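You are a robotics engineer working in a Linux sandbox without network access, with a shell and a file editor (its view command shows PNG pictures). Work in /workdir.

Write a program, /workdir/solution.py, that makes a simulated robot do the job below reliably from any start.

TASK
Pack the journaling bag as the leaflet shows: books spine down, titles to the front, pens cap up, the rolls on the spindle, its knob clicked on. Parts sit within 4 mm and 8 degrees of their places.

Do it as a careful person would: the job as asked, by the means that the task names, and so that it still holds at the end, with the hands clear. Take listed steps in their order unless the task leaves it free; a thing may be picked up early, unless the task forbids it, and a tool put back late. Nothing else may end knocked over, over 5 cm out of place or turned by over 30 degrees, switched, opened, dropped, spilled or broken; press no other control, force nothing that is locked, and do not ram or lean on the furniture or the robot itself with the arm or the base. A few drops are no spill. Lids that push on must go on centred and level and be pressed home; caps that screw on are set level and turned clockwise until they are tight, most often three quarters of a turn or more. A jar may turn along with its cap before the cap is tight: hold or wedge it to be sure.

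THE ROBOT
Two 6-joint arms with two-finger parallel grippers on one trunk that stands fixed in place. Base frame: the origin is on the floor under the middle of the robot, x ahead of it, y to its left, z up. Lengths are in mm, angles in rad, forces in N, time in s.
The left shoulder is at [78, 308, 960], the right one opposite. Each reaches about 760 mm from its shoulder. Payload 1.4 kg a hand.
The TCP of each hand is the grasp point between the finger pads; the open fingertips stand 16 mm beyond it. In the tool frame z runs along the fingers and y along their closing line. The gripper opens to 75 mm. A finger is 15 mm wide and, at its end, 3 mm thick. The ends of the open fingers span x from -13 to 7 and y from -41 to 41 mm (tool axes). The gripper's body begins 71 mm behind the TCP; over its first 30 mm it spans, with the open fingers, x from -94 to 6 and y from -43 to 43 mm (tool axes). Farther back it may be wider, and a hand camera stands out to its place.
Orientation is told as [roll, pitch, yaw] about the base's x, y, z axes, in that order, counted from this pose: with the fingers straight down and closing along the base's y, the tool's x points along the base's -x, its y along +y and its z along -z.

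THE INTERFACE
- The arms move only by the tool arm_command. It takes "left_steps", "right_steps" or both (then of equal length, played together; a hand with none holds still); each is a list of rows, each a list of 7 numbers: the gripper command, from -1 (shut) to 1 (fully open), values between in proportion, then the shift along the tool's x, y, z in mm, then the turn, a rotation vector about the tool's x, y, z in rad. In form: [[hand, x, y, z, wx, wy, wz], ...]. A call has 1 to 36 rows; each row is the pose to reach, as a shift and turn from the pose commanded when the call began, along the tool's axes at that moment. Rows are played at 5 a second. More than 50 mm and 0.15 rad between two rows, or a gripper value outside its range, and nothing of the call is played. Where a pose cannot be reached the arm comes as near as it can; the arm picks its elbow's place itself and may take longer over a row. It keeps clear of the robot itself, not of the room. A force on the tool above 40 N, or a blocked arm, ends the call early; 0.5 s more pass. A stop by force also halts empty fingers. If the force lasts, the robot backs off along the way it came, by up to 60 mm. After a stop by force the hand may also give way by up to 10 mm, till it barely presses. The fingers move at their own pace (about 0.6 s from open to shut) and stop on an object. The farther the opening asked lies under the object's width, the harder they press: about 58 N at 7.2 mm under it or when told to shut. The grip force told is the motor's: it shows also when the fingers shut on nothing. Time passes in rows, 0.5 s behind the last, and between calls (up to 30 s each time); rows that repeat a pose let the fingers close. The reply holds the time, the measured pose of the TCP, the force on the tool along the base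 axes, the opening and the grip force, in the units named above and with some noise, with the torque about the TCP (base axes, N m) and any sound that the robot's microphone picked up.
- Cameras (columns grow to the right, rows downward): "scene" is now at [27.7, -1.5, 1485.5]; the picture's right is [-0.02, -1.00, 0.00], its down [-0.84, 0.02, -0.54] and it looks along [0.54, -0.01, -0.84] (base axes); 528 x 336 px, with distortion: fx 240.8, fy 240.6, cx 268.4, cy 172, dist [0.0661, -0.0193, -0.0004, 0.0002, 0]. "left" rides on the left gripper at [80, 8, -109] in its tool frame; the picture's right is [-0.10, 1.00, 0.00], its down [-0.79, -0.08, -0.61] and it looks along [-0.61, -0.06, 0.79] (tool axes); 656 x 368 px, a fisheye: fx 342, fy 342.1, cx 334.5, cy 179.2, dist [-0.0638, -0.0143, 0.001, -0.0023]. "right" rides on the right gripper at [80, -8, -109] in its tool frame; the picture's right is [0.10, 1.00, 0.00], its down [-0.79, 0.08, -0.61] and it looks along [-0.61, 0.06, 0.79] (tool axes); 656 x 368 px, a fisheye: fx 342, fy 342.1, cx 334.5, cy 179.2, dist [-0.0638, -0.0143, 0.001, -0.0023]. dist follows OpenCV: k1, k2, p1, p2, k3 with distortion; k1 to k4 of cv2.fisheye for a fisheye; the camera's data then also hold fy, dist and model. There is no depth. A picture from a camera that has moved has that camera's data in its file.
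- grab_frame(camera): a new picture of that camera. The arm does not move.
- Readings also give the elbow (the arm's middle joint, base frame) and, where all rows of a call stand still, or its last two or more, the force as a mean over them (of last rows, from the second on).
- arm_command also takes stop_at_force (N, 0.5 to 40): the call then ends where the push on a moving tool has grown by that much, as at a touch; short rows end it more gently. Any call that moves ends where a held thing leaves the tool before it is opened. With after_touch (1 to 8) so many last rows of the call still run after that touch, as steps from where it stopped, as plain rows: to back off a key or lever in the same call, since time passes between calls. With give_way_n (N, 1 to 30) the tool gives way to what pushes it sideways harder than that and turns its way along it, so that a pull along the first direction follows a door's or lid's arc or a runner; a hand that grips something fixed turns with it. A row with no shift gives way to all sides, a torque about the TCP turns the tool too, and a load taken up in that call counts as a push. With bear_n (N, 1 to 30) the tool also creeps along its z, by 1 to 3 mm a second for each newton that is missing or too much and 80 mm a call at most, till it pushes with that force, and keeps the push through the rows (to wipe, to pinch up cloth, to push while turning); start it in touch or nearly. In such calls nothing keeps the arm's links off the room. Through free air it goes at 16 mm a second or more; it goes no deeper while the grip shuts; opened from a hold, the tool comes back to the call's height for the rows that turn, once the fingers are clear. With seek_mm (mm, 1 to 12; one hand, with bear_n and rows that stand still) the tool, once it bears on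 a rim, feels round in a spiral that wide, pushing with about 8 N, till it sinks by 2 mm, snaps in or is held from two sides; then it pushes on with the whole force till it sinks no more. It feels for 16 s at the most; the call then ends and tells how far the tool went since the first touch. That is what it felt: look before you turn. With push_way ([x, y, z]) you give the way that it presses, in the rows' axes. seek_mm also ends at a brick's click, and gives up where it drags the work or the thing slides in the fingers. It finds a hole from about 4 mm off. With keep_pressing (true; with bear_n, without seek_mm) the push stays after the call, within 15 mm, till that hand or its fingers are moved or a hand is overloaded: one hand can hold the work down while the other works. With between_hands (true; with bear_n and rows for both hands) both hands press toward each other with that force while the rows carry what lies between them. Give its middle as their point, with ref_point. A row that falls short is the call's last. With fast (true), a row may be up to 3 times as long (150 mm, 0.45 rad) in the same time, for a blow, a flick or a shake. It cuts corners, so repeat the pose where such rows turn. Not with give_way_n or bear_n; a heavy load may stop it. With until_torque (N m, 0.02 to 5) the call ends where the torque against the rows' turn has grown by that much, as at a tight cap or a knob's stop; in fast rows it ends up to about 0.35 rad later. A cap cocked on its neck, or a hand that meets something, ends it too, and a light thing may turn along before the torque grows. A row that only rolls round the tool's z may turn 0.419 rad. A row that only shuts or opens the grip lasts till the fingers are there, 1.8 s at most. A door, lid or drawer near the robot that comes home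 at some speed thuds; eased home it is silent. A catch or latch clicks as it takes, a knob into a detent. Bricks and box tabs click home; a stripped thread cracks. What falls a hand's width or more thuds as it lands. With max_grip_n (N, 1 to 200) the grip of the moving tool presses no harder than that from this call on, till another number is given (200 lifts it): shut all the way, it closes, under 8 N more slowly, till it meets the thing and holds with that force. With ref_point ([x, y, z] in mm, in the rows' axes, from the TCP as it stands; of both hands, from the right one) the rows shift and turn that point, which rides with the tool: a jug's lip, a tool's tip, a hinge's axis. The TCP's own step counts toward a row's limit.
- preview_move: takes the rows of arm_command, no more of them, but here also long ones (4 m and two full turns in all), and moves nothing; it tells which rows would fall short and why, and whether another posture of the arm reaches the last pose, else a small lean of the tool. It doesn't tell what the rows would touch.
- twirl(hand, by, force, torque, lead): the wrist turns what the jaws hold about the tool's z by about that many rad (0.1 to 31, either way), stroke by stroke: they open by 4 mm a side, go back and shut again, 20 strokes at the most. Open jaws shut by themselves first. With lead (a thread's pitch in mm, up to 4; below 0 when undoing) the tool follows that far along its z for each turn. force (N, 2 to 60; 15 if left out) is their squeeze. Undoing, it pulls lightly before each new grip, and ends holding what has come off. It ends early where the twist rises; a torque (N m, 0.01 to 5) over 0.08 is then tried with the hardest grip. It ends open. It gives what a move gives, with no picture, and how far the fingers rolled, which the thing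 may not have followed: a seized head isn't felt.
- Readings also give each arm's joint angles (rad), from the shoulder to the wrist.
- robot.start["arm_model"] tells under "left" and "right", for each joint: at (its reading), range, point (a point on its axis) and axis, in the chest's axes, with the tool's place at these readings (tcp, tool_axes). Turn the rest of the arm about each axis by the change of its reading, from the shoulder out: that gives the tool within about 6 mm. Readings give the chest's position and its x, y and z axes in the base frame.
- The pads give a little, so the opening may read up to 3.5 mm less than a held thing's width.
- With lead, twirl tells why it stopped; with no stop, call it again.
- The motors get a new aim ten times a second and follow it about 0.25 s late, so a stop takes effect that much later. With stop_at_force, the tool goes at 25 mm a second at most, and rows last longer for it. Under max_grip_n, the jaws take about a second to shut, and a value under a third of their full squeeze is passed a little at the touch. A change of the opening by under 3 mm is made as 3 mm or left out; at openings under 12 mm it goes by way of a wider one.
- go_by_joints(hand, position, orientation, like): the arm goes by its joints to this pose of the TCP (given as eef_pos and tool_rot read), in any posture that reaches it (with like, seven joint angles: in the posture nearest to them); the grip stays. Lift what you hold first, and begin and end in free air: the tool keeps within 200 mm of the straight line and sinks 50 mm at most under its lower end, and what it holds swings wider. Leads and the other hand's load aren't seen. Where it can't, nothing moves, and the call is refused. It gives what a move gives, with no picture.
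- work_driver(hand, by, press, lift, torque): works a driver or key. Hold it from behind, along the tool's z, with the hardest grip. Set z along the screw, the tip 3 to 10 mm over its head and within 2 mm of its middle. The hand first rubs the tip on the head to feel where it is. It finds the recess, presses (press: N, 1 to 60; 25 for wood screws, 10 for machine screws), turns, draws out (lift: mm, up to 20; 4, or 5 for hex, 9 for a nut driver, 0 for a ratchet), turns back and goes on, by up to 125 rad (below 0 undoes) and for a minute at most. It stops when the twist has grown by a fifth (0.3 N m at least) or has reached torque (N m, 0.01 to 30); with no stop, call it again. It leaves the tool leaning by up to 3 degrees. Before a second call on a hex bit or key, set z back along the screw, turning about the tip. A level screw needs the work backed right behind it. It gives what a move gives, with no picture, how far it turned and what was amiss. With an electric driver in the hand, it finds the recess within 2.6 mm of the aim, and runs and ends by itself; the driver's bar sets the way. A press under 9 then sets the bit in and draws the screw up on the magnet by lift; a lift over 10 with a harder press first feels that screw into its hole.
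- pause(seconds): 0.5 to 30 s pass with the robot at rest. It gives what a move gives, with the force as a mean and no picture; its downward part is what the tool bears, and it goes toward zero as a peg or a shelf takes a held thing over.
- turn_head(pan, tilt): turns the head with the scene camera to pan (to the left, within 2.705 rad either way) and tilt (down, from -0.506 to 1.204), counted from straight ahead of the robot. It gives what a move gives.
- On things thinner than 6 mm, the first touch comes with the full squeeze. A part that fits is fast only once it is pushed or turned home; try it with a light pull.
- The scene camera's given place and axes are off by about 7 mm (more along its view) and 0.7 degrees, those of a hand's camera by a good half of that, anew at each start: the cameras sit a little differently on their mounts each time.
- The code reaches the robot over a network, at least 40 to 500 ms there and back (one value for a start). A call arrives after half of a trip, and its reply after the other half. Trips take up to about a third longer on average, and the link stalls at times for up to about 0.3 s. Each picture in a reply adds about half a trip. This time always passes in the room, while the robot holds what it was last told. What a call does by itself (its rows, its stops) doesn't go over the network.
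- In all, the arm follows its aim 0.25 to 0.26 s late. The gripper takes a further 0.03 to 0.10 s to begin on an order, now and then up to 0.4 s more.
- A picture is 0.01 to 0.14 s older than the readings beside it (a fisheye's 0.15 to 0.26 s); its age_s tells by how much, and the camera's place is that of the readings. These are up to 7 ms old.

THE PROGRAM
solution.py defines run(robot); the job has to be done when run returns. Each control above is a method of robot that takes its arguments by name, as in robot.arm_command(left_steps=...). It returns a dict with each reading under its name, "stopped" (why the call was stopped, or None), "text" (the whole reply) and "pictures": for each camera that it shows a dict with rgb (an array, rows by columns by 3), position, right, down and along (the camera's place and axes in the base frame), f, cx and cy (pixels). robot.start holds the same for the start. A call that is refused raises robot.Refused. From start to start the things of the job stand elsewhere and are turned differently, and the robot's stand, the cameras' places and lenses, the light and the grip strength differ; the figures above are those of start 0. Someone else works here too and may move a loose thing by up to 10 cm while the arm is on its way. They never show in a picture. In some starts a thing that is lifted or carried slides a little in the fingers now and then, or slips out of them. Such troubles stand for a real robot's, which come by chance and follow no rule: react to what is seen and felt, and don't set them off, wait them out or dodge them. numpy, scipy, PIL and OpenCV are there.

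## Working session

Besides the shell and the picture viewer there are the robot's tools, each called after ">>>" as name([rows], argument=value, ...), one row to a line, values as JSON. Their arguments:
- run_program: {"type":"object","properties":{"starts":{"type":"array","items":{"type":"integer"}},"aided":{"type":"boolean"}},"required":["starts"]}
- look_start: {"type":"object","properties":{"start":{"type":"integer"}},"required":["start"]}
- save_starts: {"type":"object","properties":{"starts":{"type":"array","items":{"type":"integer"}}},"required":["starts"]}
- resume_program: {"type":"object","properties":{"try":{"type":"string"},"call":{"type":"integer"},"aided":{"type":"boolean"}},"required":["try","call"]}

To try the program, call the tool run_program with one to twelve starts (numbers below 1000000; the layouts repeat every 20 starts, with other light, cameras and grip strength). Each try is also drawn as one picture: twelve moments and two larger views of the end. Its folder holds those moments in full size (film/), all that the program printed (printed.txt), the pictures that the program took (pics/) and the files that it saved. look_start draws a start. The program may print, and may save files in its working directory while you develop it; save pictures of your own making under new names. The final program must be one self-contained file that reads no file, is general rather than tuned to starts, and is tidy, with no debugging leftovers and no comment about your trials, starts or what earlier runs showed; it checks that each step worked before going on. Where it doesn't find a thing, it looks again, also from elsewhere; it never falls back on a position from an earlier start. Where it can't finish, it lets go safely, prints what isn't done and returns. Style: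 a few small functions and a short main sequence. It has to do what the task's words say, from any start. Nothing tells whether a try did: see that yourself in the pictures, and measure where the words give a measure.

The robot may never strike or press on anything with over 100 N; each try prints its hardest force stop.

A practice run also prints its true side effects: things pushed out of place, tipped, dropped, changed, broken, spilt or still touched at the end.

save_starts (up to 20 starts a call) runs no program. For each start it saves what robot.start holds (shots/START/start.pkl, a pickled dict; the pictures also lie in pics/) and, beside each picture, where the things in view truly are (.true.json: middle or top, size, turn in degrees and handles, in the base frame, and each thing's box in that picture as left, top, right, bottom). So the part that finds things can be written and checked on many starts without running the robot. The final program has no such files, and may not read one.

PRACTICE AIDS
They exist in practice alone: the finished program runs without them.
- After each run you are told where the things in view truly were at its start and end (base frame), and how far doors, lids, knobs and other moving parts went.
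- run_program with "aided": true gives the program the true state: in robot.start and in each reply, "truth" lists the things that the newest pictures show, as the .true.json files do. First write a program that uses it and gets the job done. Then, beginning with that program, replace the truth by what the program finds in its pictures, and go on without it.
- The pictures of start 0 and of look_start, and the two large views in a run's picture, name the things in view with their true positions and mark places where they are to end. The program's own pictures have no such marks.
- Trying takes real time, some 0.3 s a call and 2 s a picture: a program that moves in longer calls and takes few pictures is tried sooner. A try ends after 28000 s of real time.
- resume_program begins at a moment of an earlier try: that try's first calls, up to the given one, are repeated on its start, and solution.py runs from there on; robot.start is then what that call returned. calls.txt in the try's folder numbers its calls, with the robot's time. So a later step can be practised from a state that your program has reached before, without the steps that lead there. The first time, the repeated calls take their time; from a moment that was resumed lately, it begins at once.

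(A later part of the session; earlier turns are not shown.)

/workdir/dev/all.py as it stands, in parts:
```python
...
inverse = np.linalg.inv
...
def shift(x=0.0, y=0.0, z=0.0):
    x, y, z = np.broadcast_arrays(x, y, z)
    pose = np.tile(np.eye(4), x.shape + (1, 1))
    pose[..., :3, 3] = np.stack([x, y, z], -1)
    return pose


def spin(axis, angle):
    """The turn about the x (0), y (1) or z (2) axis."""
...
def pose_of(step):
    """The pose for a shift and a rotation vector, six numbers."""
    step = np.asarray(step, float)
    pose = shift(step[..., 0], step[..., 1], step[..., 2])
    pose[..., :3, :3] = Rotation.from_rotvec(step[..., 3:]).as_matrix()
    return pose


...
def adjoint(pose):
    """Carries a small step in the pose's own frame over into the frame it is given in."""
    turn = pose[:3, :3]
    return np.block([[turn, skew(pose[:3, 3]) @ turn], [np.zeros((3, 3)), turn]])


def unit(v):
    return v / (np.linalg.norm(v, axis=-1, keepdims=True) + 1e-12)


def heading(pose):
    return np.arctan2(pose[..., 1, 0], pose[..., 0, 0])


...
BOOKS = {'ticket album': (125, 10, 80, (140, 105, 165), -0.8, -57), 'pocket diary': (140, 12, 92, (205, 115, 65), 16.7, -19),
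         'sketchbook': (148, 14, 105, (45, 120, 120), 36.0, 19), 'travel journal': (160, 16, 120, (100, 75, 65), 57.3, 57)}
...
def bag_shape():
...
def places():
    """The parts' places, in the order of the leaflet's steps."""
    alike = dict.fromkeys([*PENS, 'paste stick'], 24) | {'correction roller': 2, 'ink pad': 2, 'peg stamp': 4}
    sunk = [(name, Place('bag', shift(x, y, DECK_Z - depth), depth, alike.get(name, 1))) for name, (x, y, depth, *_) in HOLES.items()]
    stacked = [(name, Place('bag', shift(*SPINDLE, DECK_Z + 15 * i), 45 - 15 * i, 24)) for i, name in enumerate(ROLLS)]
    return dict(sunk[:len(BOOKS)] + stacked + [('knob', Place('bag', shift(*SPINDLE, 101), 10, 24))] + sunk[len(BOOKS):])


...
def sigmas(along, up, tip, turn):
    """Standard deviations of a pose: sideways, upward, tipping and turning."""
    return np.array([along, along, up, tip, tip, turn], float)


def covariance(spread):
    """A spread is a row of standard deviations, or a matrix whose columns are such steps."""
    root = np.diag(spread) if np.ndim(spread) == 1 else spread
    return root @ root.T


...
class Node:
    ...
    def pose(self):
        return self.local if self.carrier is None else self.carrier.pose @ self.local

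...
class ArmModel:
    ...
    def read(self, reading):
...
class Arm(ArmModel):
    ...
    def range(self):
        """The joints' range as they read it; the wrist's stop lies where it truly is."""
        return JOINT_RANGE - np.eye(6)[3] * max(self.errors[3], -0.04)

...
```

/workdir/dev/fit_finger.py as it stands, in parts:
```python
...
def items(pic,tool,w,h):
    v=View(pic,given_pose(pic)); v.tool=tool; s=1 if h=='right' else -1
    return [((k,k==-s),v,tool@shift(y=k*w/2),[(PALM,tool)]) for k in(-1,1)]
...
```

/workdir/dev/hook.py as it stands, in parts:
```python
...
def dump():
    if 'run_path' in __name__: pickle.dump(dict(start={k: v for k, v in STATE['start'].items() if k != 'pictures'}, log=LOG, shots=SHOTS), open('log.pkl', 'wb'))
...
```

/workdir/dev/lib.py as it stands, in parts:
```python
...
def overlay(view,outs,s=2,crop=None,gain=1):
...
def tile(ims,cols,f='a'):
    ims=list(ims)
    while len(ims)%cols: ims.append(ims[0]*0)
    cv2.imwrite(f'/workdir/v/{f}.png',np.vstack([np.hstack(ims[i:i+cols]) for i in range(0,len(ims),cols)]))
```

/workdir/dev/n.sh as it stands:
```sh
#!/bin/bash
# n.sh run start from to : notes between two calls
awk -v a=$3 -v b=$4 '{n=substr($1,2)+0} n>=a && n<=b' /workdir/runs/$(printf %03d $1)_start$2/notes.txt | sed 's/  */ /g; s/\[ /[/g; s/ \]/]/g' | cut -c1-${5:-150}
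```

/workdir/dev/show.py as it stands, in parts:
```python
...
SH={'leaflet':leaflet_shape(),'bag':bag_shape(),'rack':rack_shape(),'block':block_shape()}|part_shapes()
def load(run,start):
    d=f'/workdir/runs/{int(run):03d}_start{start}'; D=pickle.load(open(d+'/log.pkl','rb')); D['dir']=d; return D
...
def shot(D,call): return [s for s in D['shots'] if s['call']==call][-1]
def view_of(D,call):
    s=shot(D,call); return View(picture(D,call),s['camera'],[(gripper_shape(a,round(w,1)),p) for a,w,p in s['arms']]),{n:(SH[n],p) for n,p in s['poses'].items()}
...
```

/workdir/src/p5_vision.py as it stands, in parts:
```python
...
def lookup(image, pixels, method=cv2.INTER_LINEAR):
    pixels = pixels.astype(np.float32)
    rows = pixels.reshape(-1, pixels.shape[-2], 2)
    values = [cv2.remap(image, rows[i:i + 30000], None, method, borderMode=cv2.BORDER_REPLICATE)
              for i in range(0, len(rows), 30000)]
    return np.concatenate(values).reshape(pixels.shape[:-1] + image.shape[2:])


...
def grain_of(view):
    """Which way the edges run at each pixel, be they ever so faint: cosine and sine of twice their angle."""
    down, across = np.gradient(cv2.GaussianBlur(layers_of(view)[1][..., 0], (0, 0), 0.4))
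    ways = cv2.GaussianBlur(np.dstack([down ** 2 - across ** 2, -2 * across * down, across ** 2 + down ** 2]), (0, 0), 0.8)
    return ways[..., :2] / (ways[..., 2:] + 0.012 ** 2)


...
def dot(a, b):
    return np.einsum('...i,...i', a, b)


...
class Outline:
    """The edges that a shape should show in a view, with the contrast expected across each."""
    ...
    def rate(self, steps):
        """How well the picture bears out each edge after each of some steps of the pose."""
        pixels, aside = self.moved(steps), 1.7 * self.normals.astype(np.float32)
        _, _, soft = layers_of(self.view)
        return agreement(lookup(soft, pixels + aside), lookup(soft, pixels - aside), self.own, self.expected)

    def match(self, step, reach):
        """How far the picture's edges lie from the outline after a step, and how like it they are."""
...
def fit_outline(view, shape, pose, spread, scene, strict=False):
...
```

```bash
cd /workdir/dev; export OMP_NUM_THREADS=1 OPENBLAS_NUM_THREADS=1; cat > s45.py <<'E'
from kd import *
ims=[]
for run,s in [(19,s) for s in range(50,60)]+[(17,s) for s in (41,42,44,45,46,47,49)]:
    D=load(run,s); c=[i for i,e in enumerate(D['log'][:12],1) if e[0]=='grab_frame' and e[1]['camera']=='scene']
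    S=shot(D,c[0]); q=S['fits'].get('leaflet',(0,))[0]; P=D['shots'][8]['poses']; L=P.get('leaflet',np.eye(4))
    print(s,c,f'{q:.2f}',L[:2,3].round(),np.degrees(heading(L)).round(),'block',P['block'][:2,3].round())
    if run==19 and s<56: v,sc=view_of(D,c[0]); ims.append(overlay(v,[Outline(v,*sc[n],[],2000) for n in sc if n=='leaflet'],1))
tile(ims,3)
E
rm -f ../v/a.png; python s45.py
```

```text
50 [6, 8] 0.00 [ 294. -184.] 90.0 block [ 454. -382.]
51 [6] 0.84 [ 340. -444.] -97.0 block [ 422. -306.]
52 [6] 0.79 [ 282. -398.] -98.0 block [ 346. -248.]
53 [6] 0.87 [ 334. -441.] -98.0 block [ 428. -321.]
54 [6] 0.78 [ 381. -450.] -98.0 block [ 462. -296.]
55 [6] 0.77 [ 378. -346.] -98.0 block [ 456. -224.]
56 [6] 0.62 [ 284. -399.] -97.0 block [ 349. -249.]
57 [6] 0.70 [ 278. -396.] -97.0 block [ 318. -239.]
58 [6] 0.74 [ 393. -438.] -97.0 block [ 474. -287.]
59 [6] 0.83 [ 288. -383.] -99.0 block [ 338. -258.]
41 [6] 0.00 [0. 0.] 0.0 block [ 475. -284.]
42 [6] 0.00 [0. 0.] 0.0 block [ 396. -294.]
44 [6] 0.00 [0. 0.] 0.0 block [ 459. -279.]
45 [6] 0.00 [0. 0.] 0.0 block [ 338. -305.]
46 [6] 0.00 [0. 0.] 0.0 block [ 374. -283.]
47 [6] 0.00 [0. 0.] 0.0 block [ 505. -393.]
49 [6] 0.00 [0. 0.] 0.0 block [ 384. -185.]
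```

View /workdir/v/a.png

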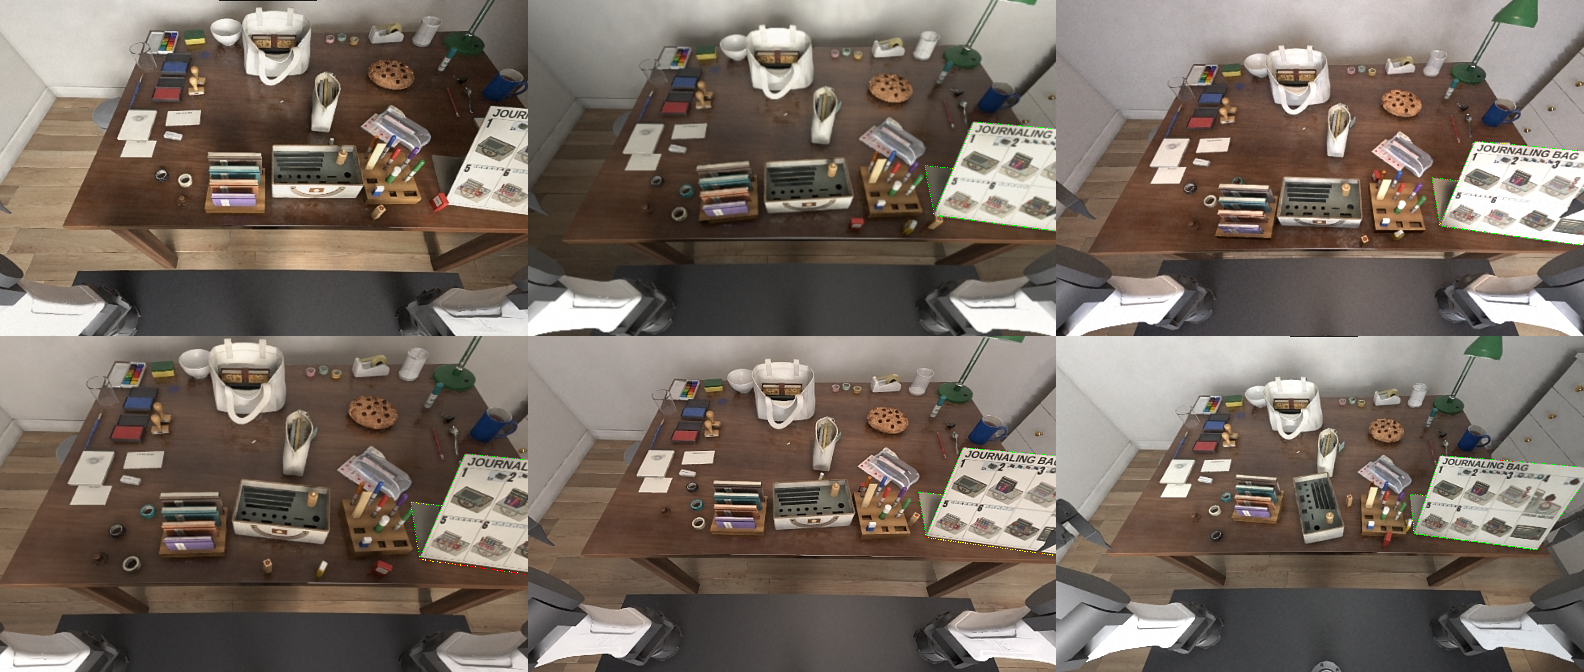

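```bash
cd /workdir/dev; export OMP_NUM_THREADS=1 OPENBLAS_NUM_THREADS=1; ./n.sh 19 54 104 133 150 | cut -c1-130; echo; ./n.sh 19 58 100 165 150 | grep -v look | cut -c1-130; python - <<'E'
from show import *
for s in range(50,60):
    D=load(19,s); out=[]
    L=open(D['dir']+'/notes.txt').read().split('\n')
    for i,l in enumerate(L):
        if 'insertion' in l:
            c=int([x for x in L[i:] if 'look' in x][0].split(']')[0][1:]); name=[x for x in L[:i] if '=====' in x][-1].split('===== ')[1]
            if name in BOOKS:
                P=shot(D,c)['poses']; out.append(str((inverse(P['bag']@places()[name].pose@shift(z=40))@P[name])[:3,3].round()))
    print(s,*out)
E
```

```text
[105] look l bag:0.51/467/1.6 block:0.53/168/0.9 travel:0.47>0.52/535/2.4 leafle:0.49/64/0.4
[106] move [-0. 0. 9. 1. 0.] [-1. -1.] [0. 0.] xyz [-3.8 -2.8 25.8] deg [-0. 0.2 0.5] F [2.4 -1.3 3.8]
[107] look l bag:0.51/848/1.3 block:0.48/81/0.5 travel:0.37>0.55/514/3.5 correc:0.60>0.65/128/4.0
[108] move [-0. 0. -2. 1. 5.] [-1. -1.] [0. 0.] xyz [13.3 -1.8 10.3] deg [0.4 -2.3 -0.6] F [-4. 1.3 3.6]
[109] look l bag:0.52/867/3.2 travel:0.27>0.59/410/24.6 correc:0.26>0.60/115/5.3
[110] move [4.2 0. -5. 0. 6.] [9.2 4.2] [0. 0.] xyz [17.8 -4.3 12.6] deg [-0.2 -2.7 -0.9] F [0.6 -1.1 5.1]
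[111] move [0. 0. -9. 0. 5.] [9.2 4.2] [0. 0.] xyz [18.2 -4.6 12.6] deg [0.4 -3.1 -1.5] F [1.2 -2.5 7.6]
[111] ENTER travel journal False
[112] slide 12 [-4.9 -4.8 14.6] [-1.7 0. -1.3]
[113] move [-1.9 0. 9. 1. 0.] [1. 1.] [0.5 3.6] xyz [6.5 -4. 13.4] deg [-3.9 -1.6 -1.1] F [-2.8 0.9 0.4]
[114] look l bag:0.34/414/1.6 travel:0.37>0.57/655/26.2
[115] move [-1.9 0. -2. 1. 5.] [1. 1.] [0.5 3.6] xyz [-7.8 1.4 28.] deg [-3.5 -0.4 1.1] F [-1.6 4.3 14.6]
[116] move [5.6 0. -5. 0. 6.] [1. 1.] [0.5 3.6] xyz [-5.4 4.1 29.4] deg [-1.6 -1.6 1.9] F [-4.1 3.5 12.1]
[117] move [0. 0. -9. 0. 5.] [1. 1.] [0.5 3.6] xyz [-5.1 4.1 30.] deg [-0.4 -1.9 1.8] F [-2.7 3.2 13.2]
[117] ENTER travel journal False
[118] slide 12 [1.6 6.1 29.6] [-3.4 1.1 2.]
[119] move [-1.9 0. 9. 1. 0.] [1. 1.] [0.5 3.6] xyz [-3.8 2.2 28.1] deg [-3.1 0.2 1.3] F [-3.8 1.8 7.3]
[120] look l bag:0.34/136/1.9 travel:0.57/640/0.3
[121] STOPPED stopped in row 14 (left hand): the force on the tool passed its limit at 40 N (the readings are from after the stop)
[121] MISHAP the left arm was stopped
[122] slide 80 [-2.4 0.6 60.5] [0. -0.5 -2.9]
[122] insertion cost 1.7 gap 16
[124] look l bag:0.00/0/0.0 travel:0.57/615/0.4
[125] move [-1.9 0. 9. 1. 0.] [1. 1.] [0.5 3.6] xyz [-2. -3.6 8.1] deg [-3.7 1.3 0.2] F [-3.1 0. -2.]
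[126] look l bag:0.37>0.43/153/2.5 travel:0.58/629/0.3
[127] move [-1.9 0. -2. 1. 5.] [1. 1.] [0.5 3.6] xyz [-1.3 0.4 -1.1] deg [-3.6 0.3 0.3] F [0.2 0.7 1.4]
[128] move [4.7 0. -5. 0. 6.] [1. 1.] [0.5 3.6] xyz [0.2 1.2 -15.2] deg [-0.9 0.3 0.] F [2.9 -2.6 -3.]
[129] move [0. 0. -9. 0. 5.] [1. 1.] [0.5 3.6] xyz [1.4 0.3 -14.5] deg [0.2 -0.1 -0.2] F [3.7 -0.6 -3.5]
[129] ENTER travel journal True
[130] slide -24 [-1. -1.6 -22.5] [-1.1 -0.6 -1.7]
[130] SINK travel journal True xyz [2. -0. -22.5] deg [0.6 -0.2 -0.4] F [-1.1 -0.6 -1.7]
[133] look l bag:0.28>0.32/183/2.8 travel:0.45/210/0.9 leafle:0.49/83/3.6
[133] PACKED travel journal [0.2 0.1 -0.] [0.1 0.1]
[133] ===== teal roll
[133] PLAN teal roll left 2.3 w41 [-5.5 1.5 16.4] [0.7 -0.2 -0.7] bag [85. 32.]

[101] taken 15.6 [-2.9 -0. 2.2 0.2 -2.8 -0.1]
[101] insertion cost 2.8 gap 16
[104] move [-1.9 0. 9. 1. 0.] [-1. -1.] [0.5 3.6] xyz [-0.7 5. 31.3] deg [5. -1.5 0.7] F [0.7 0.5 3.7]
[106] move [-1.9 0. -2. 1. 5.] [-1. -1.] [0.5 3.6] xyz [14.3 4.5 22.1] deg [5.5 -2.9 -0.5] F [-1. -0.7 8.6]
[107] move [5.7 0. -5. 0. 6.] [-1. -1.] [0.5 3.6] xyz [18.9 0.3 -4.8] deg [1.1 -2.8 -1.2] F [3. -2.6 0.4]
[108] move [0. 0. -9. 0. 5.] [-1. -1.] [0.5 3.6] xyz [19.1 1. -8.1] deg [0.9 -2.7 -1.] F [-5. -0.1 0.3]
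[108] ENTER travel journal True
[109] slide -24 [-0.2 -13.9 -9.2] [2.8 -1.9 5.1]
[110] slide -36 [-0.6 -14.1 -10.] [1. -1.1 7.5]
[111] slide -44 [-0.3 -16.8 -12.5] [0.3 -2.4 7.7]
[111] SINK travel journal False xyz [25.2 1.9 -9.3] deg [1.7 -4.4 -1.] F [0.3 -2.4 7.7]
[112] slide 12 [0.3 -16.2 -8.4] [2.6 -3.9 -3.3]
[113] move [-1.9 0. 9. 1. 0.] [-1. -1.] [0.5 3.6] xyz [21.8 3.2 -3.3] deg [3.6 -3.2 -0.8] F [3.1 -4. -1.5]
[115] move [-1.9 0. -2. 1. 5.] [-1. -1.] [0.5 3.6] xyz [5.5 -2.2 -0.8] deg [4. -0.4 -0.9] F [0.5 -2.9 -1.3]
[116] move [4. 0. -5. 0. 6.] [-1. -1.] [0.5 3.6] xyz [1.4 -3.7 -3.4] deg [0.4 -0.1 -0.5] F [-2.7 -1.7 -1.2]
[117] move [0. 0. -9. 0. 5.] [-1. -1.] [0.5 3.6] xyz [1.6 -4. -3.9] deg [-0.2 0. -0.5] F [-4. -1.2 -0.3]
[117] ENTER travel journal False
[118] slide 12 [-3.5 -1.8 12.4] [-1.2 -1.2 -3.]
[119] move [-0. 0. 9. 1. 0.] [-1. 1.] [0. 0.] xyz [1. -4. 10.5] deg [-0.4 0.2 -0.2] F [1.7 -1.9 -1.3]
[121] move [-0. 0. -2. 1. 5.] [-1. 1.] [0. 0.] xyz [0.2 -1.6 -2.9] deg [-0.1 0.2 -0.4] F [-5.2 -1.9 -2.2]
[123] move [3.7 0. -5. 0. 6.] [-0.2 1.7] [0. 0.] xyz [0.2 -0. -1.7] deg [-0.3 0.2 -0.] F [3.5 -2.3 1.4]
[124] move [0. 0. -9. 0. 5.] [-0.2 1.7] [0. 0.] xyz [0.4 -0.3 -1.4] deg [0.2 -0. -0.1] F [3. -2.8 0.9]
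[124] ENTER travel journal False
[125] slide 12 [-0.4 0. 16.8] [-5.7 -0.4 -2.7]
[126] move [-1.9 0. 9. 1. 0.] [-1. 1.] [0.5 3.6] xyz [0.8 -1.3 9.5] deg [-3.1 0.4 -0.4] F [0.6 -2.7 -1.3]
[128] move [-1.9 0. -2. 1. 5.] [-1. 1.] [0.5 3.6] xyz [0.7 -1.2 -0.7] deg [-3.4 -0.3 0.1] F [2.8 -3.3 1.4]
[129] move [4.5 0. -5. 0. 6.] [-1. 1.] [0.5 3.6] xyz [-0.7 -0.3 -0.] deg [-0.4 -0.7 0.1] F [4.2 -1.5 0.9]
[130] move [0. 0. -9. 0. 5.] [-1. 1.] [0.5 3.6] xyz [-1.5 0.6 -0.8] deg [0. -0.5 0.3] F [1.8 -1.3 1.2]
[130] ENTER travel journal False
[131] slide 12 [-1.3 1.6 11.9] [-0.8 -0.3 -2.4]
[132] move [-1.9 0. 9. 1. 0.] [1. 1.] [0.5 3.6] xyz [0.1 -3.1 8.2] deg [-3.7 0.6 -0.2] F [-3.6 -1.5 -3.7]
[134] move [-1.9 0. -2. 1. 5.] [1. 1.] [0.5 3.6] xyz [1. -1.2 -1.1] deg [-3.5 -0. -0.2] F [6.4 -2.6 1.8]
[135] move [4.8 0. -5. 0. 6.] [1. 1.] [0.5 3.6] xyz [-0.8 2.3 -1.3] deg [-0.8 -0.2 0.3] F [2.6 -1.1 1.1]
[136] move [0. 0. -9. 0. 5.] [1. 1.] [0.5 3.6] xyz [-0.9 1.5 -1.] deg [0.4 -0.5 0.2] F [2.2 -1.1 2.6]
[136] ENTER travel journal False
[137] slide 12 [-0.4 1.7 15.5] [-1.9 -0.3 -3.3]
[138] move [-1.9 0. 9. 1. 0.] [1. 1.] [0.5 3.6] xyz [-1. -1.5 9.7] deg [-3.4 0.5 -0.2] F [-3.4 -1.3 -3.7]
[140] move [-1.9 0. -2. 1. 5.] [1. 1.] [0.5 3.6] xyz [1.4 -1.5 -1.9] deg [-3. 0.1 -0.3] F [2.8 -2.5 -0.4]
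[141] move [4.1 0. -5. 0. 6.] [1. 1.] [0.5 3.6] xyz [0.7 0.5 -1.6] deg [-0.7 -0.3 0.3] F [1.5 -1.5 0.6]
[142] move [0. 0. -9. 0. 5.] [1. 1.] [0.5 3.6] xyz [1. 0. -1.2] deg [0. -0.7 0.3] F [3.5 -2.6 -0.3]
[142] ENTER travel journal False
[143] slide 12 [-1.5 0.4 13.6] [-3.2 -0.6 -4.4]
[143] MISHAP the travel journal does not go in
[144] slide 80 [-4.8 11.2 71.] [3.5 -0.9 -0.2]
[149] insertion cost 2.2 gap 16
[153] move [-1.9 0. 9. 1. 0.] [1. 1.] [0.5 3.6] xyz [-4.4 -3.6 5.3] deg [-3.9 1.3 0.2] F [-3.8 0.5 -2.6]
[155] move [-1.9 0. -2. 1. 5.] [1. 1.] [0.5 3.6] xyz [-2.5 -2.7 -2.8] deg [-3.8 0.7 0.1] F [3.7 -0.4 3.2]
[156] move [4.3 0. -5. 0. 6.] [1. 1.] [0.5 3.6] xyz [-2.2 -0.3 -14.8] deg [-1.3 0.9 0.5] F [3.8 -1.2 -2.1]
[157] move [0. 0. -9. 0. 5.] [1. 1.] [0.5 3.6] xyz [-1.5 -2.2 -16.4] deg [-0.4 0.6 0.2] F [4.6 0.1 -1.6]
[157] ENTER travel journal True
[158] slide -24 [-1.5 -0.7 -23.9] [-0.1 0.2 -2.1]
[158] SINK travel journal True xyz [-0.2 -1.2 -24.2] deg [0.1 0.5 0.] F [-0.1 0.2 -2.1]
[161] PACKED travel journal [-0.3 0.3 0.2] [-0.3 -0.1]
[161] ===== teal roll
[161] PLAN teal roll left 2.3 w41 [-2.8 4.9 16.4] [0.4 -0.6 -0.7] bag [85. 32.]
50 [ 1. -1. 29.] [-2. -0. 69.] [ 3. -2. 75.] [  8. -10.  86.]
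51 [-4.  3. 32.] [ 3. -1. 69.] [-3. -0. 77.] [-6. -2. 98.]
52 [ 1.  0. 27.] [ 3. -1. 65.] [-1. -4. 78.] [-0.  0. 97.]
53 [-1. -1. 28.] [-0. -1. 67.] [-2. -4. 76.] [-5. -6. 94.]
54 [-0.  1. 31.] [-3. -3. 69.] [-5. -6. 78.] [-8. -4. 90.] [-5. -9. 71.]
55 [ 0. -1. 29.] [ 2. -4. 21.] [-1. -1. 68.] [ 5. -6. 75.] [ 3. -6. 85.]
56 [ 0. -1. 25.] [-0.  1. 65.] [-2. -4. 78.] [ 0. -5. 99.]
57 [-2. -1. 27.] [-0. -4. 68.] [-1. -0. 77.] [-3. -4. 98.]
58 [ 1. -2. 29.] [-2. -4. 69.] [-4. -5. 76.] [-8. -7. 91.] [-18.   2.  72.]
59 [ 0.  0. 28.] [-2. -3. 68.] [-4. -1. 76.] [-6. -7. 98.] [-12.  -1.  91.]
```

```bash
cd /workdir/dev; export OMP_NUM_THREADS=1 OPENBLAS_NUM_THREADS=1; cat > s46.py <<'E'
from show import *
for s,a,b in ((51,335,400),(58,405,420),(58,500,520),(54,190,200),(59,115,123)):
    D=load(19,s)
    for S in D['shots']:
        if a<=S['call']<=b and 'bag' in S['fits'] and S['fits']['bag'][1]>60:
            v,sc=view_of(D,S['call']); sh,p=sc['bag']; rest=[x for k,x in sc.items() if k!='bag']
            tool=min([q for _,_,q in S['arms']],key=lambda q:np.linalg.norm(q[:3,3]-v.pose[:3,3]))
            A=adjoint(inverse(p)@tool); f=fit_outline(v,sh,p,covariance(A*(3,3,3,.02,.02,.02)),rest,True); g=fit_outline(v,sh,p,covariance(sigmas(5,0,0,.04)),rest,True)
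            print(s,S['call'],f"was {S['fits']['bag'][0]:.2f} len {f.length:.0f} arm {f.quality:.2f}",(inverse(A)@f.step*(1,1,1,1e3,1e3,1e3)).round(1),f'bag {g.quality:.2f}',(g.step*(1,1,1,1e3,1e3,1e3))[[0,1,5]].round(1))
E
python s46.py
```

```text
51 341 was 0.45 len 804 arm 0.45 [-0.4  0.2  0.1  2.1  2.3  0.6] bag 0.44 [-0.1  0.1 -1. ]
51 343 was 0.49 len 362 arm 0.52 [ 1.1 -0.4 -0.4 -3.1 -3.2 -0.5] bag 0.53 [ 0.1 -0.1  0.6]
51 345 was 0.58 len 172 arm 0.56 [ 1.1  0.5  0.1 -1.8 -7.   5.2] bag 0.59 [ 0.1  0.1 -1.8]
51 348 was 0.42 len 310 arm 0.44 [ 2.3  1.  -1.2  1.8 -7.3  7.3] bag 0.41 [ 0.1 -0.3  2.4]
51 351 was 0.29 len 1819 arm 0.30 [-0.1  3.7 -0.5 12.1  8.2 12.9] bag 0.30 [ -1.5  -0.6 -11.4]
51 355 was 0.36 len 588 arm 0.37 [ 0.1 -0.6  1.  -4.4 -3.  -1.1] bag 0.38 [-0.1  0.1 -0. ]
51 357 was 0.37 len 1379 arm 0.37 [ 0.5 -0.6  1.  -3.8 -3.8 -2.1] bag 0.36 [-0.   0.2  1.1]
51 360 was 0.29 len 1784 arm 0.32 [-0.8  3.3 -0.6 12.6  8.2  3.8] bag 0.29 [-0.8  0.4  1.9]
51 364 was 0.37 len 608 arm 0.39 [ 0.4 -0.9  1.1 -4.3 -2.1 -0.2] bag 0.37 [ 0.1  0.1 -1. ]
51 367 was 0.41 len 1821 arm 0.42 [ 1.   0.7  0.   3.6 -5.8  1.4] bag 0.41 [ 0.   0.1 -0.2]
51 371 was 0.40 len 324 arm 0.38 [ 1.  -0.7 -0.1 -1.1 -3.1 -2.6] bag 0.38 [ 0.3 -0.2  5.8]
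51 373 was 0.54 len 352 arm 0.56 [ 1.  -0.6 -0.2  4.4 -4.5 -6.8] bag 0.57 [ 0.1 -1.1 11.4]
51 380 was 0.50 len 285 arm 0.52 [ 1.5 -0.4 -1.1  5.3 -2.4 -1.5] bag 0.50 [-0.1  0.4  6.1]
51 382 was 0.49 len 335 arm 0.57 [ 0.5 -1.7 -0.5  1.9 -0.1 -8.1] bag 0.53 [-0.  -0.1  9.2]
51 384 was 0.51 len 183 arm 0.51 [ 1.1  0.1 -0.   5.3 -6.9 -1.8] bag 0.51 [ 0.3 -0.6 10. ]
51 387 was 0.40 len 300 arm 0.40 [ 1.1  0.5 -1.   5.1 -1.2  1.8] bag 0.40 [ 0.1 -0.4  6.4]
51 390 was 0.27 len 1791 arm 0.29 [ 1.6  3.7  0.3 15.6  4.5  4.9] bag 0.28 [-2.4 -0.6  3.8]
51 394 was 0.36 len 588 arm 0.36 [ 0.5 -1.1  1.3 -5.6 -3.7 -0.2] bag 0.38 [ 0.1  0.1 -1. ]
51 396 was 0.35 len 1535 arm 0.38 [ 0.5  1.5 -0.5  7.7 -1.6  0.4] bag 0.36 [-0.1  0.1 -0. ]
51 399 was 0.27 len 1757 arm 0.28 [ 1.1  2.3  0.8  8.7 -2.2 -1.3] bag 0.28 [-1.   0.6  4.7]
58 405 was 0.32 len 1322 arm 0.36 [ 0.8  1.8  1.3 11.7 -7.7  4.6] bag 0.33 [-0.1  0.2 -1. ]
58 411 was 0.36 len 1463 arm 0.36 [ 0.   0.7  0.1  8.   1.5 -0.5] bag 0.34 [-0.3  0.1  2.3]
58 417 was 0.31 len 1314 arm 0.33 [  1.2   1.8   1.8  10.1 -11.    3.4] bag 0.30 [-0.2  0.3 -2.9]
58 500 was 0.35 len 1356 arm 0.38 [  0.6  -1.5  -0.4 -19.6  -2.1  -1.3] bag 0.36 [-0.3 -0.3 -1.5]
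58 509 was 0.30 len 1156 arm 0.32 [  0.9  -3.2  -0.5 -13.1  -0.6  -0.3] bag 0.30 [-0.5 -1.  -4.4]
58 513 was 0.36 len 520 arm 0.37 [ 0.1  0.5 -0.2  0.8 -0.6 -0.1] bag 0.37 [ 0.1 -0.   1.6]
58 515 was 0.44 len 1696 arm 0.44 [ 0.1  1.3 -0.6  5.8  1.   0.7] bag 0.42 [-0.   0.2  0.7]
58 518 was 0.29 len 1187 arm 0.29 [ 0.6 -2.4 -0.9 -9.2 -0.3 -4.5] bag 0.27 [-0.3 -0.2  3.1]
54 197 was 0.32 len 873 arm 0.40 [-0.2  0.1 -2.  -9.6 -6.1 -3.7] bag 0.26 [ 1.9  0.6 -4.5]
59 120 was 0.37 len 1331 arm 0.38 [ 2.   4.2 -1.9 19.7 -3.2 10.5] bag 0.38 [0.1 0.3 1.1]
59 122 was 0.15 len 1342 arm 0.16 [  0.3   1.2   1.8  10.2 -10.9  -4.6] bag 0.16 [ 0.4  1.5 14.6]
```

```bash
cd /workdir/dev; export OMP_NUM_THREADS=1 OPENBLAS_NUM_THREADS=1; cat > s47.py <<'E'
from show import *
ims=[]
for s,c in ((51,390),(58,509),(59,122),(58,417)):
    D=load(19,s); S=shot(D,c); v,sc=view_of(D,c); sh,p=sc['bag']; rest=[x for k,x in sc.items() if k!='bag']
    tool=min([q for _,_,q in S['arms']],key=lambda q:np.linalg.norm(q[:3,3]-v.pose[:3,3]))
    A=adjoint(inverse(p)@tool); f=fit_outline(v,sh,p,covariance(A*(3,3,3,.02,.02,.02)),rest,True); print(f.quality,fit_outline(v,sh,p,covariance(A*(3,3,3,.02,.02,.02)),rest).quality)
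    ims.append(overlay(v,[Outline(v,sh,p@pose_of(f.step),rest,2000)],1.5))
tile(ims,2)
E
rm -f ../v/a.png; python s47.py
```

```text
0.29260203900057435 0.3425099509059765
0.2994688087775563 0.3740064896998529
0.17478294454595222 0.23676263799732897
0.3099232199381682 0.3556523402974053
```

View /workdir/v/a.png

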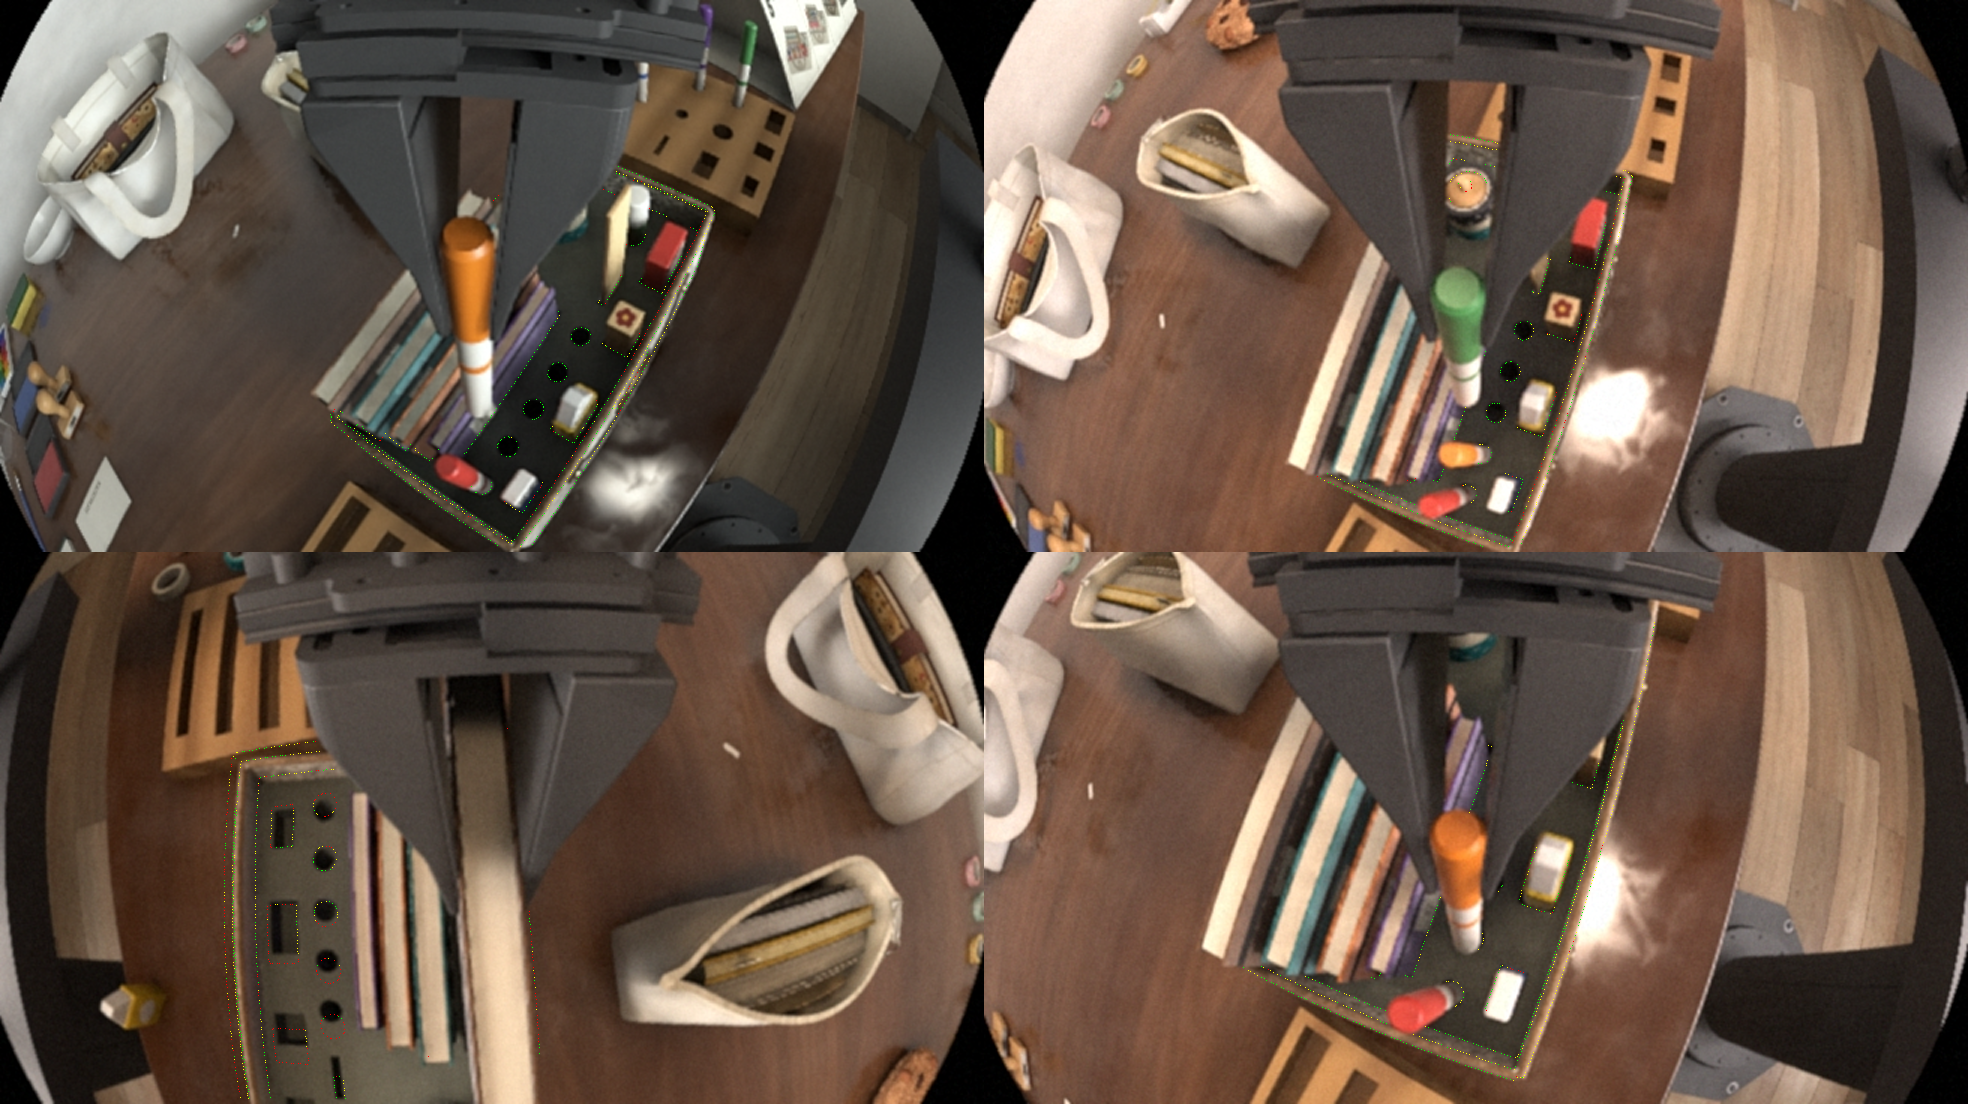

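```bash
cd /workdir/dev; export OMP_NUM_THREADS=1 OPENBLAS_NUM_THREADS=1; cat > s48.py <<'E'
from show import *
import collections
R=collections.defaultdict(list); sh=bag_shape()
for s in range(50,60):
    D=load(19,s)
    for S in [S for S in D['shots'] if S['fits'].get('bag',(0,0))[1]>900 and S['fits']['bag'][0]>.26 and S['call']>20 and (S['call']<200 or s not in (52,57,59))][::4]:
        v,sc=view_of(D,S['call']); _,p=sc['bag']; rest=[x for k,x in sc.items() if k!='bag']
        if not v.fisheye: continue
        f=fit_outline(v,sh,p,covariance(sigmas(1,1,.004,.004)),rest); o=Outline(v,sh,p@pose_of(f.step),rest); d,l=o.match(np.zeros(6),2.5)
        eye=inverse(o.seen_as)[:3,3]
        for P,dd,ll,w,dist,sl,n,ex in zip(o.points,d,l,o.weights,o.distance,o.slopes,o.normals,o.expected):
            x,y,z=P; edge=max(abs(x)-132.5,abs(y)-72.5); ax=0 if abs(x)-132.5>abs(y)-72.5 else 1; out=np.sign(P[ax])
            sees='out' if out*(eye[ax]-P[ax])>0 else 'in'
            if edge<-4: k='spindle' if z>55.5 else 'hole' if np.hypot(x-85,y-32)>15 else 'spindlefoot'
            elif z>80: k=('rod','outer' if edge>0 else 'inner','from '+sees)
            elif z<1: k='base'
            elif abs(y+73.5)<.5 and abs(x)<23: k='label'
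            elif abs(z-55)<.1: k='deck edge'
            else: k='corner'
            g=n@sl[:,ax]*out
            R[k].append((w,ll*np.exp(-dd**2/(0.8+(0.3*342/dist)**2)),ll,dd*np.sign(g)*dist/342,abs(dd),ex[0]))
tot=sum(np.array(r)[:,0].sum() for r in R.values())
for k,r in R.items():
    r=np.array(r); print(f'{str(k):36} share {r[:,0].sum()/tot:.2f} found {np.average(r[:,1],weights=r[:,0]):.2f} like {r[:,2].mean():.2f} outward mm',np.percentile(r[r[:,2]>.3,3],[25,50,75]),f'abs px {np.median(r[:,4]):.2f} exp {r[:,5].mean():.2f}')
E
python s48.py
```

```text
deck edge                            share 0.07 found 0.45 like 0.59 outward mm [-0.23 -0.02  0.23] abs px 0.31 exp 0.10
('rod', 'outer', 'from in')          share 0.14 found 0.47 like 0.62 outward mm [-0.11  0.11  0.32] abs px 0.40 exp 0.29
('rod', 'inner', 'from in')          share 0.19 found 0.54 like 0.75 outward mm [-0.34 -0.05  0.23] abs px 0.44 exp -0.12
spindle                              share 0.03 found 0.41 like 0.55 outward mm [-0.31 -0.05  0.19] abs px 0.45 exp 0.03
spindlefoot                          share 0.00 found 0.53 like 0.64 outward mm [-0.28 -0.06  0.16] abs px 0.34 exp -0.02
hole                                 share 0.38 found 0.67 like 0.76 outward mm [-0.21 -0.02  0.15] abs px 0.25 exp 0.80
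base                                 share 0.03 found 0.45 like 0.66 outward mm [-0.07  0.17  0.58] abs px 0.39 exp 0.33
corner                               share 0.01 found 0.49 like 0.65 outward mm [-0.36 -0.08  0.17] abs px 0.38 exp 0.34
('rod', 'outer', 'from out')         share 0.06 found 0.66 like 0.76 outward mm [-0.16 -0.    0.15] abs px 0.27 exp -0.14
('rod', 'inner', 'from out')         share 0.07 found 0.46 like 0.59 outward mm [-0.12  0.06  0.31] abs px 0.36 exp 0.30
label                                share 0.02 found 0.10 like 0.64 outward mm [0.83 1.22 1.43] abs px 1.69 exp -0.06
```

```bash
cd /workdir/dev; export OMP_NUM_THREADS=1 OPENBLAS_NUM_THREADS=1; cat > s49.py <<'E'
from show import *
import collections
for s in range(50,60):
    D=load(19,s); Q=collections.defaultdict(list)
    for S in D['shots']:
        if S['call']>205 and s in (52,57,59): break
        cam=D['log'][S['call']-1][1].get('camera')
        for n,(q,l,st,q0) in S['fits'].items():
            if l>60: Q[cam,'bag' if n=='bag' else 'car' if n in('rack','block') else 'leaf' if n=='leaflet' else 'knob' if n=='knob' else 'part'].append(q)
    for cam in 'left','right':
        print(s,cam[0],'first',np.array(Q[cam,'bag'][:6]).mean().round(2),*[f"{k} {np.sort(Q[cam,k])[:3]} {np.median(Q[cam,k]):.2f}" for k in ('bag','car','knob','part') if Q[cam,k]])
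E
python s49.py
```

```text
50 l first 0.55 bag [0.45 0.48 0.49] 0.52 car [0.33 0.37 0.38] 0.47 knob [0.3  0.31 0.32] 0.39 part [0.42 0.42 0.44] 0.53
50 r first 0.52 bag [0.35 0.4  0.41] 0.51 car [0.32 0.38 0.39] 0.49 knob [0.34 0.4  0.41] 0.44 part [0.08 0.08 0.09] 0.47
51 l first 0.56 bag [0.33 0.35 0.36] 0.51 car [0.22 0.29 0.32] 0.52 knob [0.38 0.38 0.38] 0.40 part [0.27 0.28 0.34] 0.53
51 r first 0.56 bag [0.27 0.27 0.29] 0.47 car [0.38 0.39 0.39] 0.52 part [0.35 0.41 0.41] 0.53
52 l first 0.52 bag [0.27 0.31 0.35] 0.51 car [0.3  0.33 0.33] 0.47 knob [0.4  0.41 0.43] 0.44 part [0.37 0.39 0.4 ] 0.55
52 r first 0.51 bag [0.3  0.48 0.51] 0.56 car [0.29 0.37 0.38] 0.44 part [0.42] 0.42
53 l first 0.61 bag [0.28 0.29 0.29] 0.50 car [0.22 0.27 0.28] 0.49 knob [0.32 0.36 0.37] 0.41 part [0.34 0.36 0.39] 0.51
53 r first 0.62 bag [0.28 0.32 0.32] 0.49 car [0.36 0.36 0.37] 0.53 part [0.26 0.38 0.41] 0.53
54 l first 0.58 bag [0.31 0.32 0.32] 0.49 car [0.23 0.3  0.33] 0.52 knob [0.38 0.39 0.4 ] 0.49 part [0.32 0.36 0.37] 0.49
54 r first 0.61 bag [0.3  0.35 0.36] 0.51 car [0.36 0.38 0.39] 0.51 part [0.27 0.31 0.32] 0.50
55 l first 0.49 bag [0.06 0.37 0.44] 0.53 car [0.25 0.28 0.35] 0.52 knob [0.28 0.29 0.31] 0.40 part [0.29 0.33 0.35] 0.52
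55 r first 0.16 bag [0.04 0.04 0.05] 0.53 car [0.34 0.36 0.37] 0.57 part [0.33 0.34 0.35] 0.49
56 l first 0.55 bag [0.32 0.34 0.36] 0.52 car [0.28 0.35 0.36] 0.51 knob [0.31 0.36 0.38] 0.43 part [0.36 0.38 0.4 ] 0.54
56 r first 0.64 bag [0.31 0.35 0.35] 0.50 car [0.37 0.38 0.42] 0.54 part [0.39 0.39 0.41] 0.52
57 l first 0.62 bag [0.35 0.39 0.4 ] 0.52 car [0.25 0.29 0.31] 0.50 knob [0.27 0.31 0.38] 0.43 part [0.35 0.36 0.38] 0.53
57 r first 0.56 bag [0.43 0.5  0.52] 0.59 car [0.3  0.39 0.4 ] 0.46
58 l first 0.58 bag [0.29 0.32 0.37] 0.49 car [0.27 0.3  0.33] 0.52 part [0.32 0.32 0.33] 0.54
58 r first 0.54 bag [0.29 0.29 0.3 ] 0.44 car [0.33 0.34 0.35] 0.49 part [0.34 0.35 0.36] 0.49
59 l first 0.49 bag [0.15 0.29 0.29] 0.46 car [0.28 0.3  0.32] 0.46 knob [0.33 0.34 0.35] 0.41 part [0.3  0.31 0.32] 0.48
59 r first 0.51 bag [0.27 0.39 0.45] 0.52 car [0.32 0.38 0.39] 0.42 part [0.43] 0.43
```

```bash
cd /workdir/dev; export OMP_NUM_THREADS=1 OPENBLAS_NUM_THREADS=1; cat > s50.py <<'E'
from show import *
rng=np.random.default_rng(int(sys.argv[1])); OUT=[]
def feats(v,sh,p,rest):
    o=Outline(v,sh,p,rest)
    if len(o.weights)<8: return None
    d,l=o.match(np.zeros(6),1.5); x,y=o.normals.T; eff=np.einsum('nij,ni->nj',o.slopes,o.normals)
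    ori=-dot(lookup(grain_of(v),(o.pixels+o.normals*d[:,None])[None])[0],np.c_[x*x-y*y,2*x*y])
    ori0=-dot(lookup(grain_of(v),(o.pixels)[None])[0],np.c_[x*x-y*y,2*x*y])
    return dict(d=d,l=l,ori=ori,ori0=ori0,w=o.weights,dist=o.distance,ways=unit(eff[:,:2]),rate=o.rate(np.zeros((1,6)))[0],len=o.length,exp=np.linalg.norm(o.expected,axis=1))
for s in range(50+int(sys.argv[1]),60,2):
    D=load(19,s)
    for S in D['shots']:
        if S['call']>205 and s in (52,57,59): break
        if S['call']<36 or s==55 and S['call']<65: continue
        todo=[n for n,(q,l,st,q0) in S['fits'].items() if n!='leaflet' and l>max(60,3*SH[n].radius) and q>.25 and (q<.38 or rng.random()<.22)]
        if not todo: continue
        v,sc=view_of(D,S['call'])
        if not v.fisheye: continue
        for n in todo:
            sh,p=sc[n]; rest=[x for k,x in sc.items() if k!=n]
            f=fit_outline(v,sh,p,covariance(sigmas(1,1,.006,.006)),rest); p=p@pose_of(f.step); OUT.append((s,S['call'],n,1,feats(v,sh,p,rest)))
            a=rng.uniform(0,7); r=rng.uniform(10,60); M=shift(*p[:3,3])@shift(r*np.cos(a),r*np.sin(a))@spin(2,rng.normal()*.15*(rng.random()<.5))@shift(*-p[:3,3])
            if n in('bag','rack','block'): rest=[(x[0],M@x[1]) if k not in('bag','rack','block','leaflet') and (np.abs((inverse(p)@x[1])[:2,3])<sh.high[:2]).all() else x for k,x in sc.items() if k!=n]
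            f=fit_outline(v,sh,M@p,covariance(sigmas(5,1,.006,0 if sh.round else 10/sh.radius**1.1)),rest); q=M@p@pose_of(f.step)
            if np.linalg.norm(q[:3,3]-p[:3,3])>5: OUT.append((s,S['call'],n,0,feats(v,sh,q,rest)))
pickle.dump([o for o in OUT if o[4]],open(f'/tmp/q{sys.argv[1]}.pkl','wb')); print(len(OUT))
E
time (python s50.py 0 & python s50.py 1; wait)
```

```text
757
807
real	1m33.116s
user	2m41.439s
sys	0m8.631s
```

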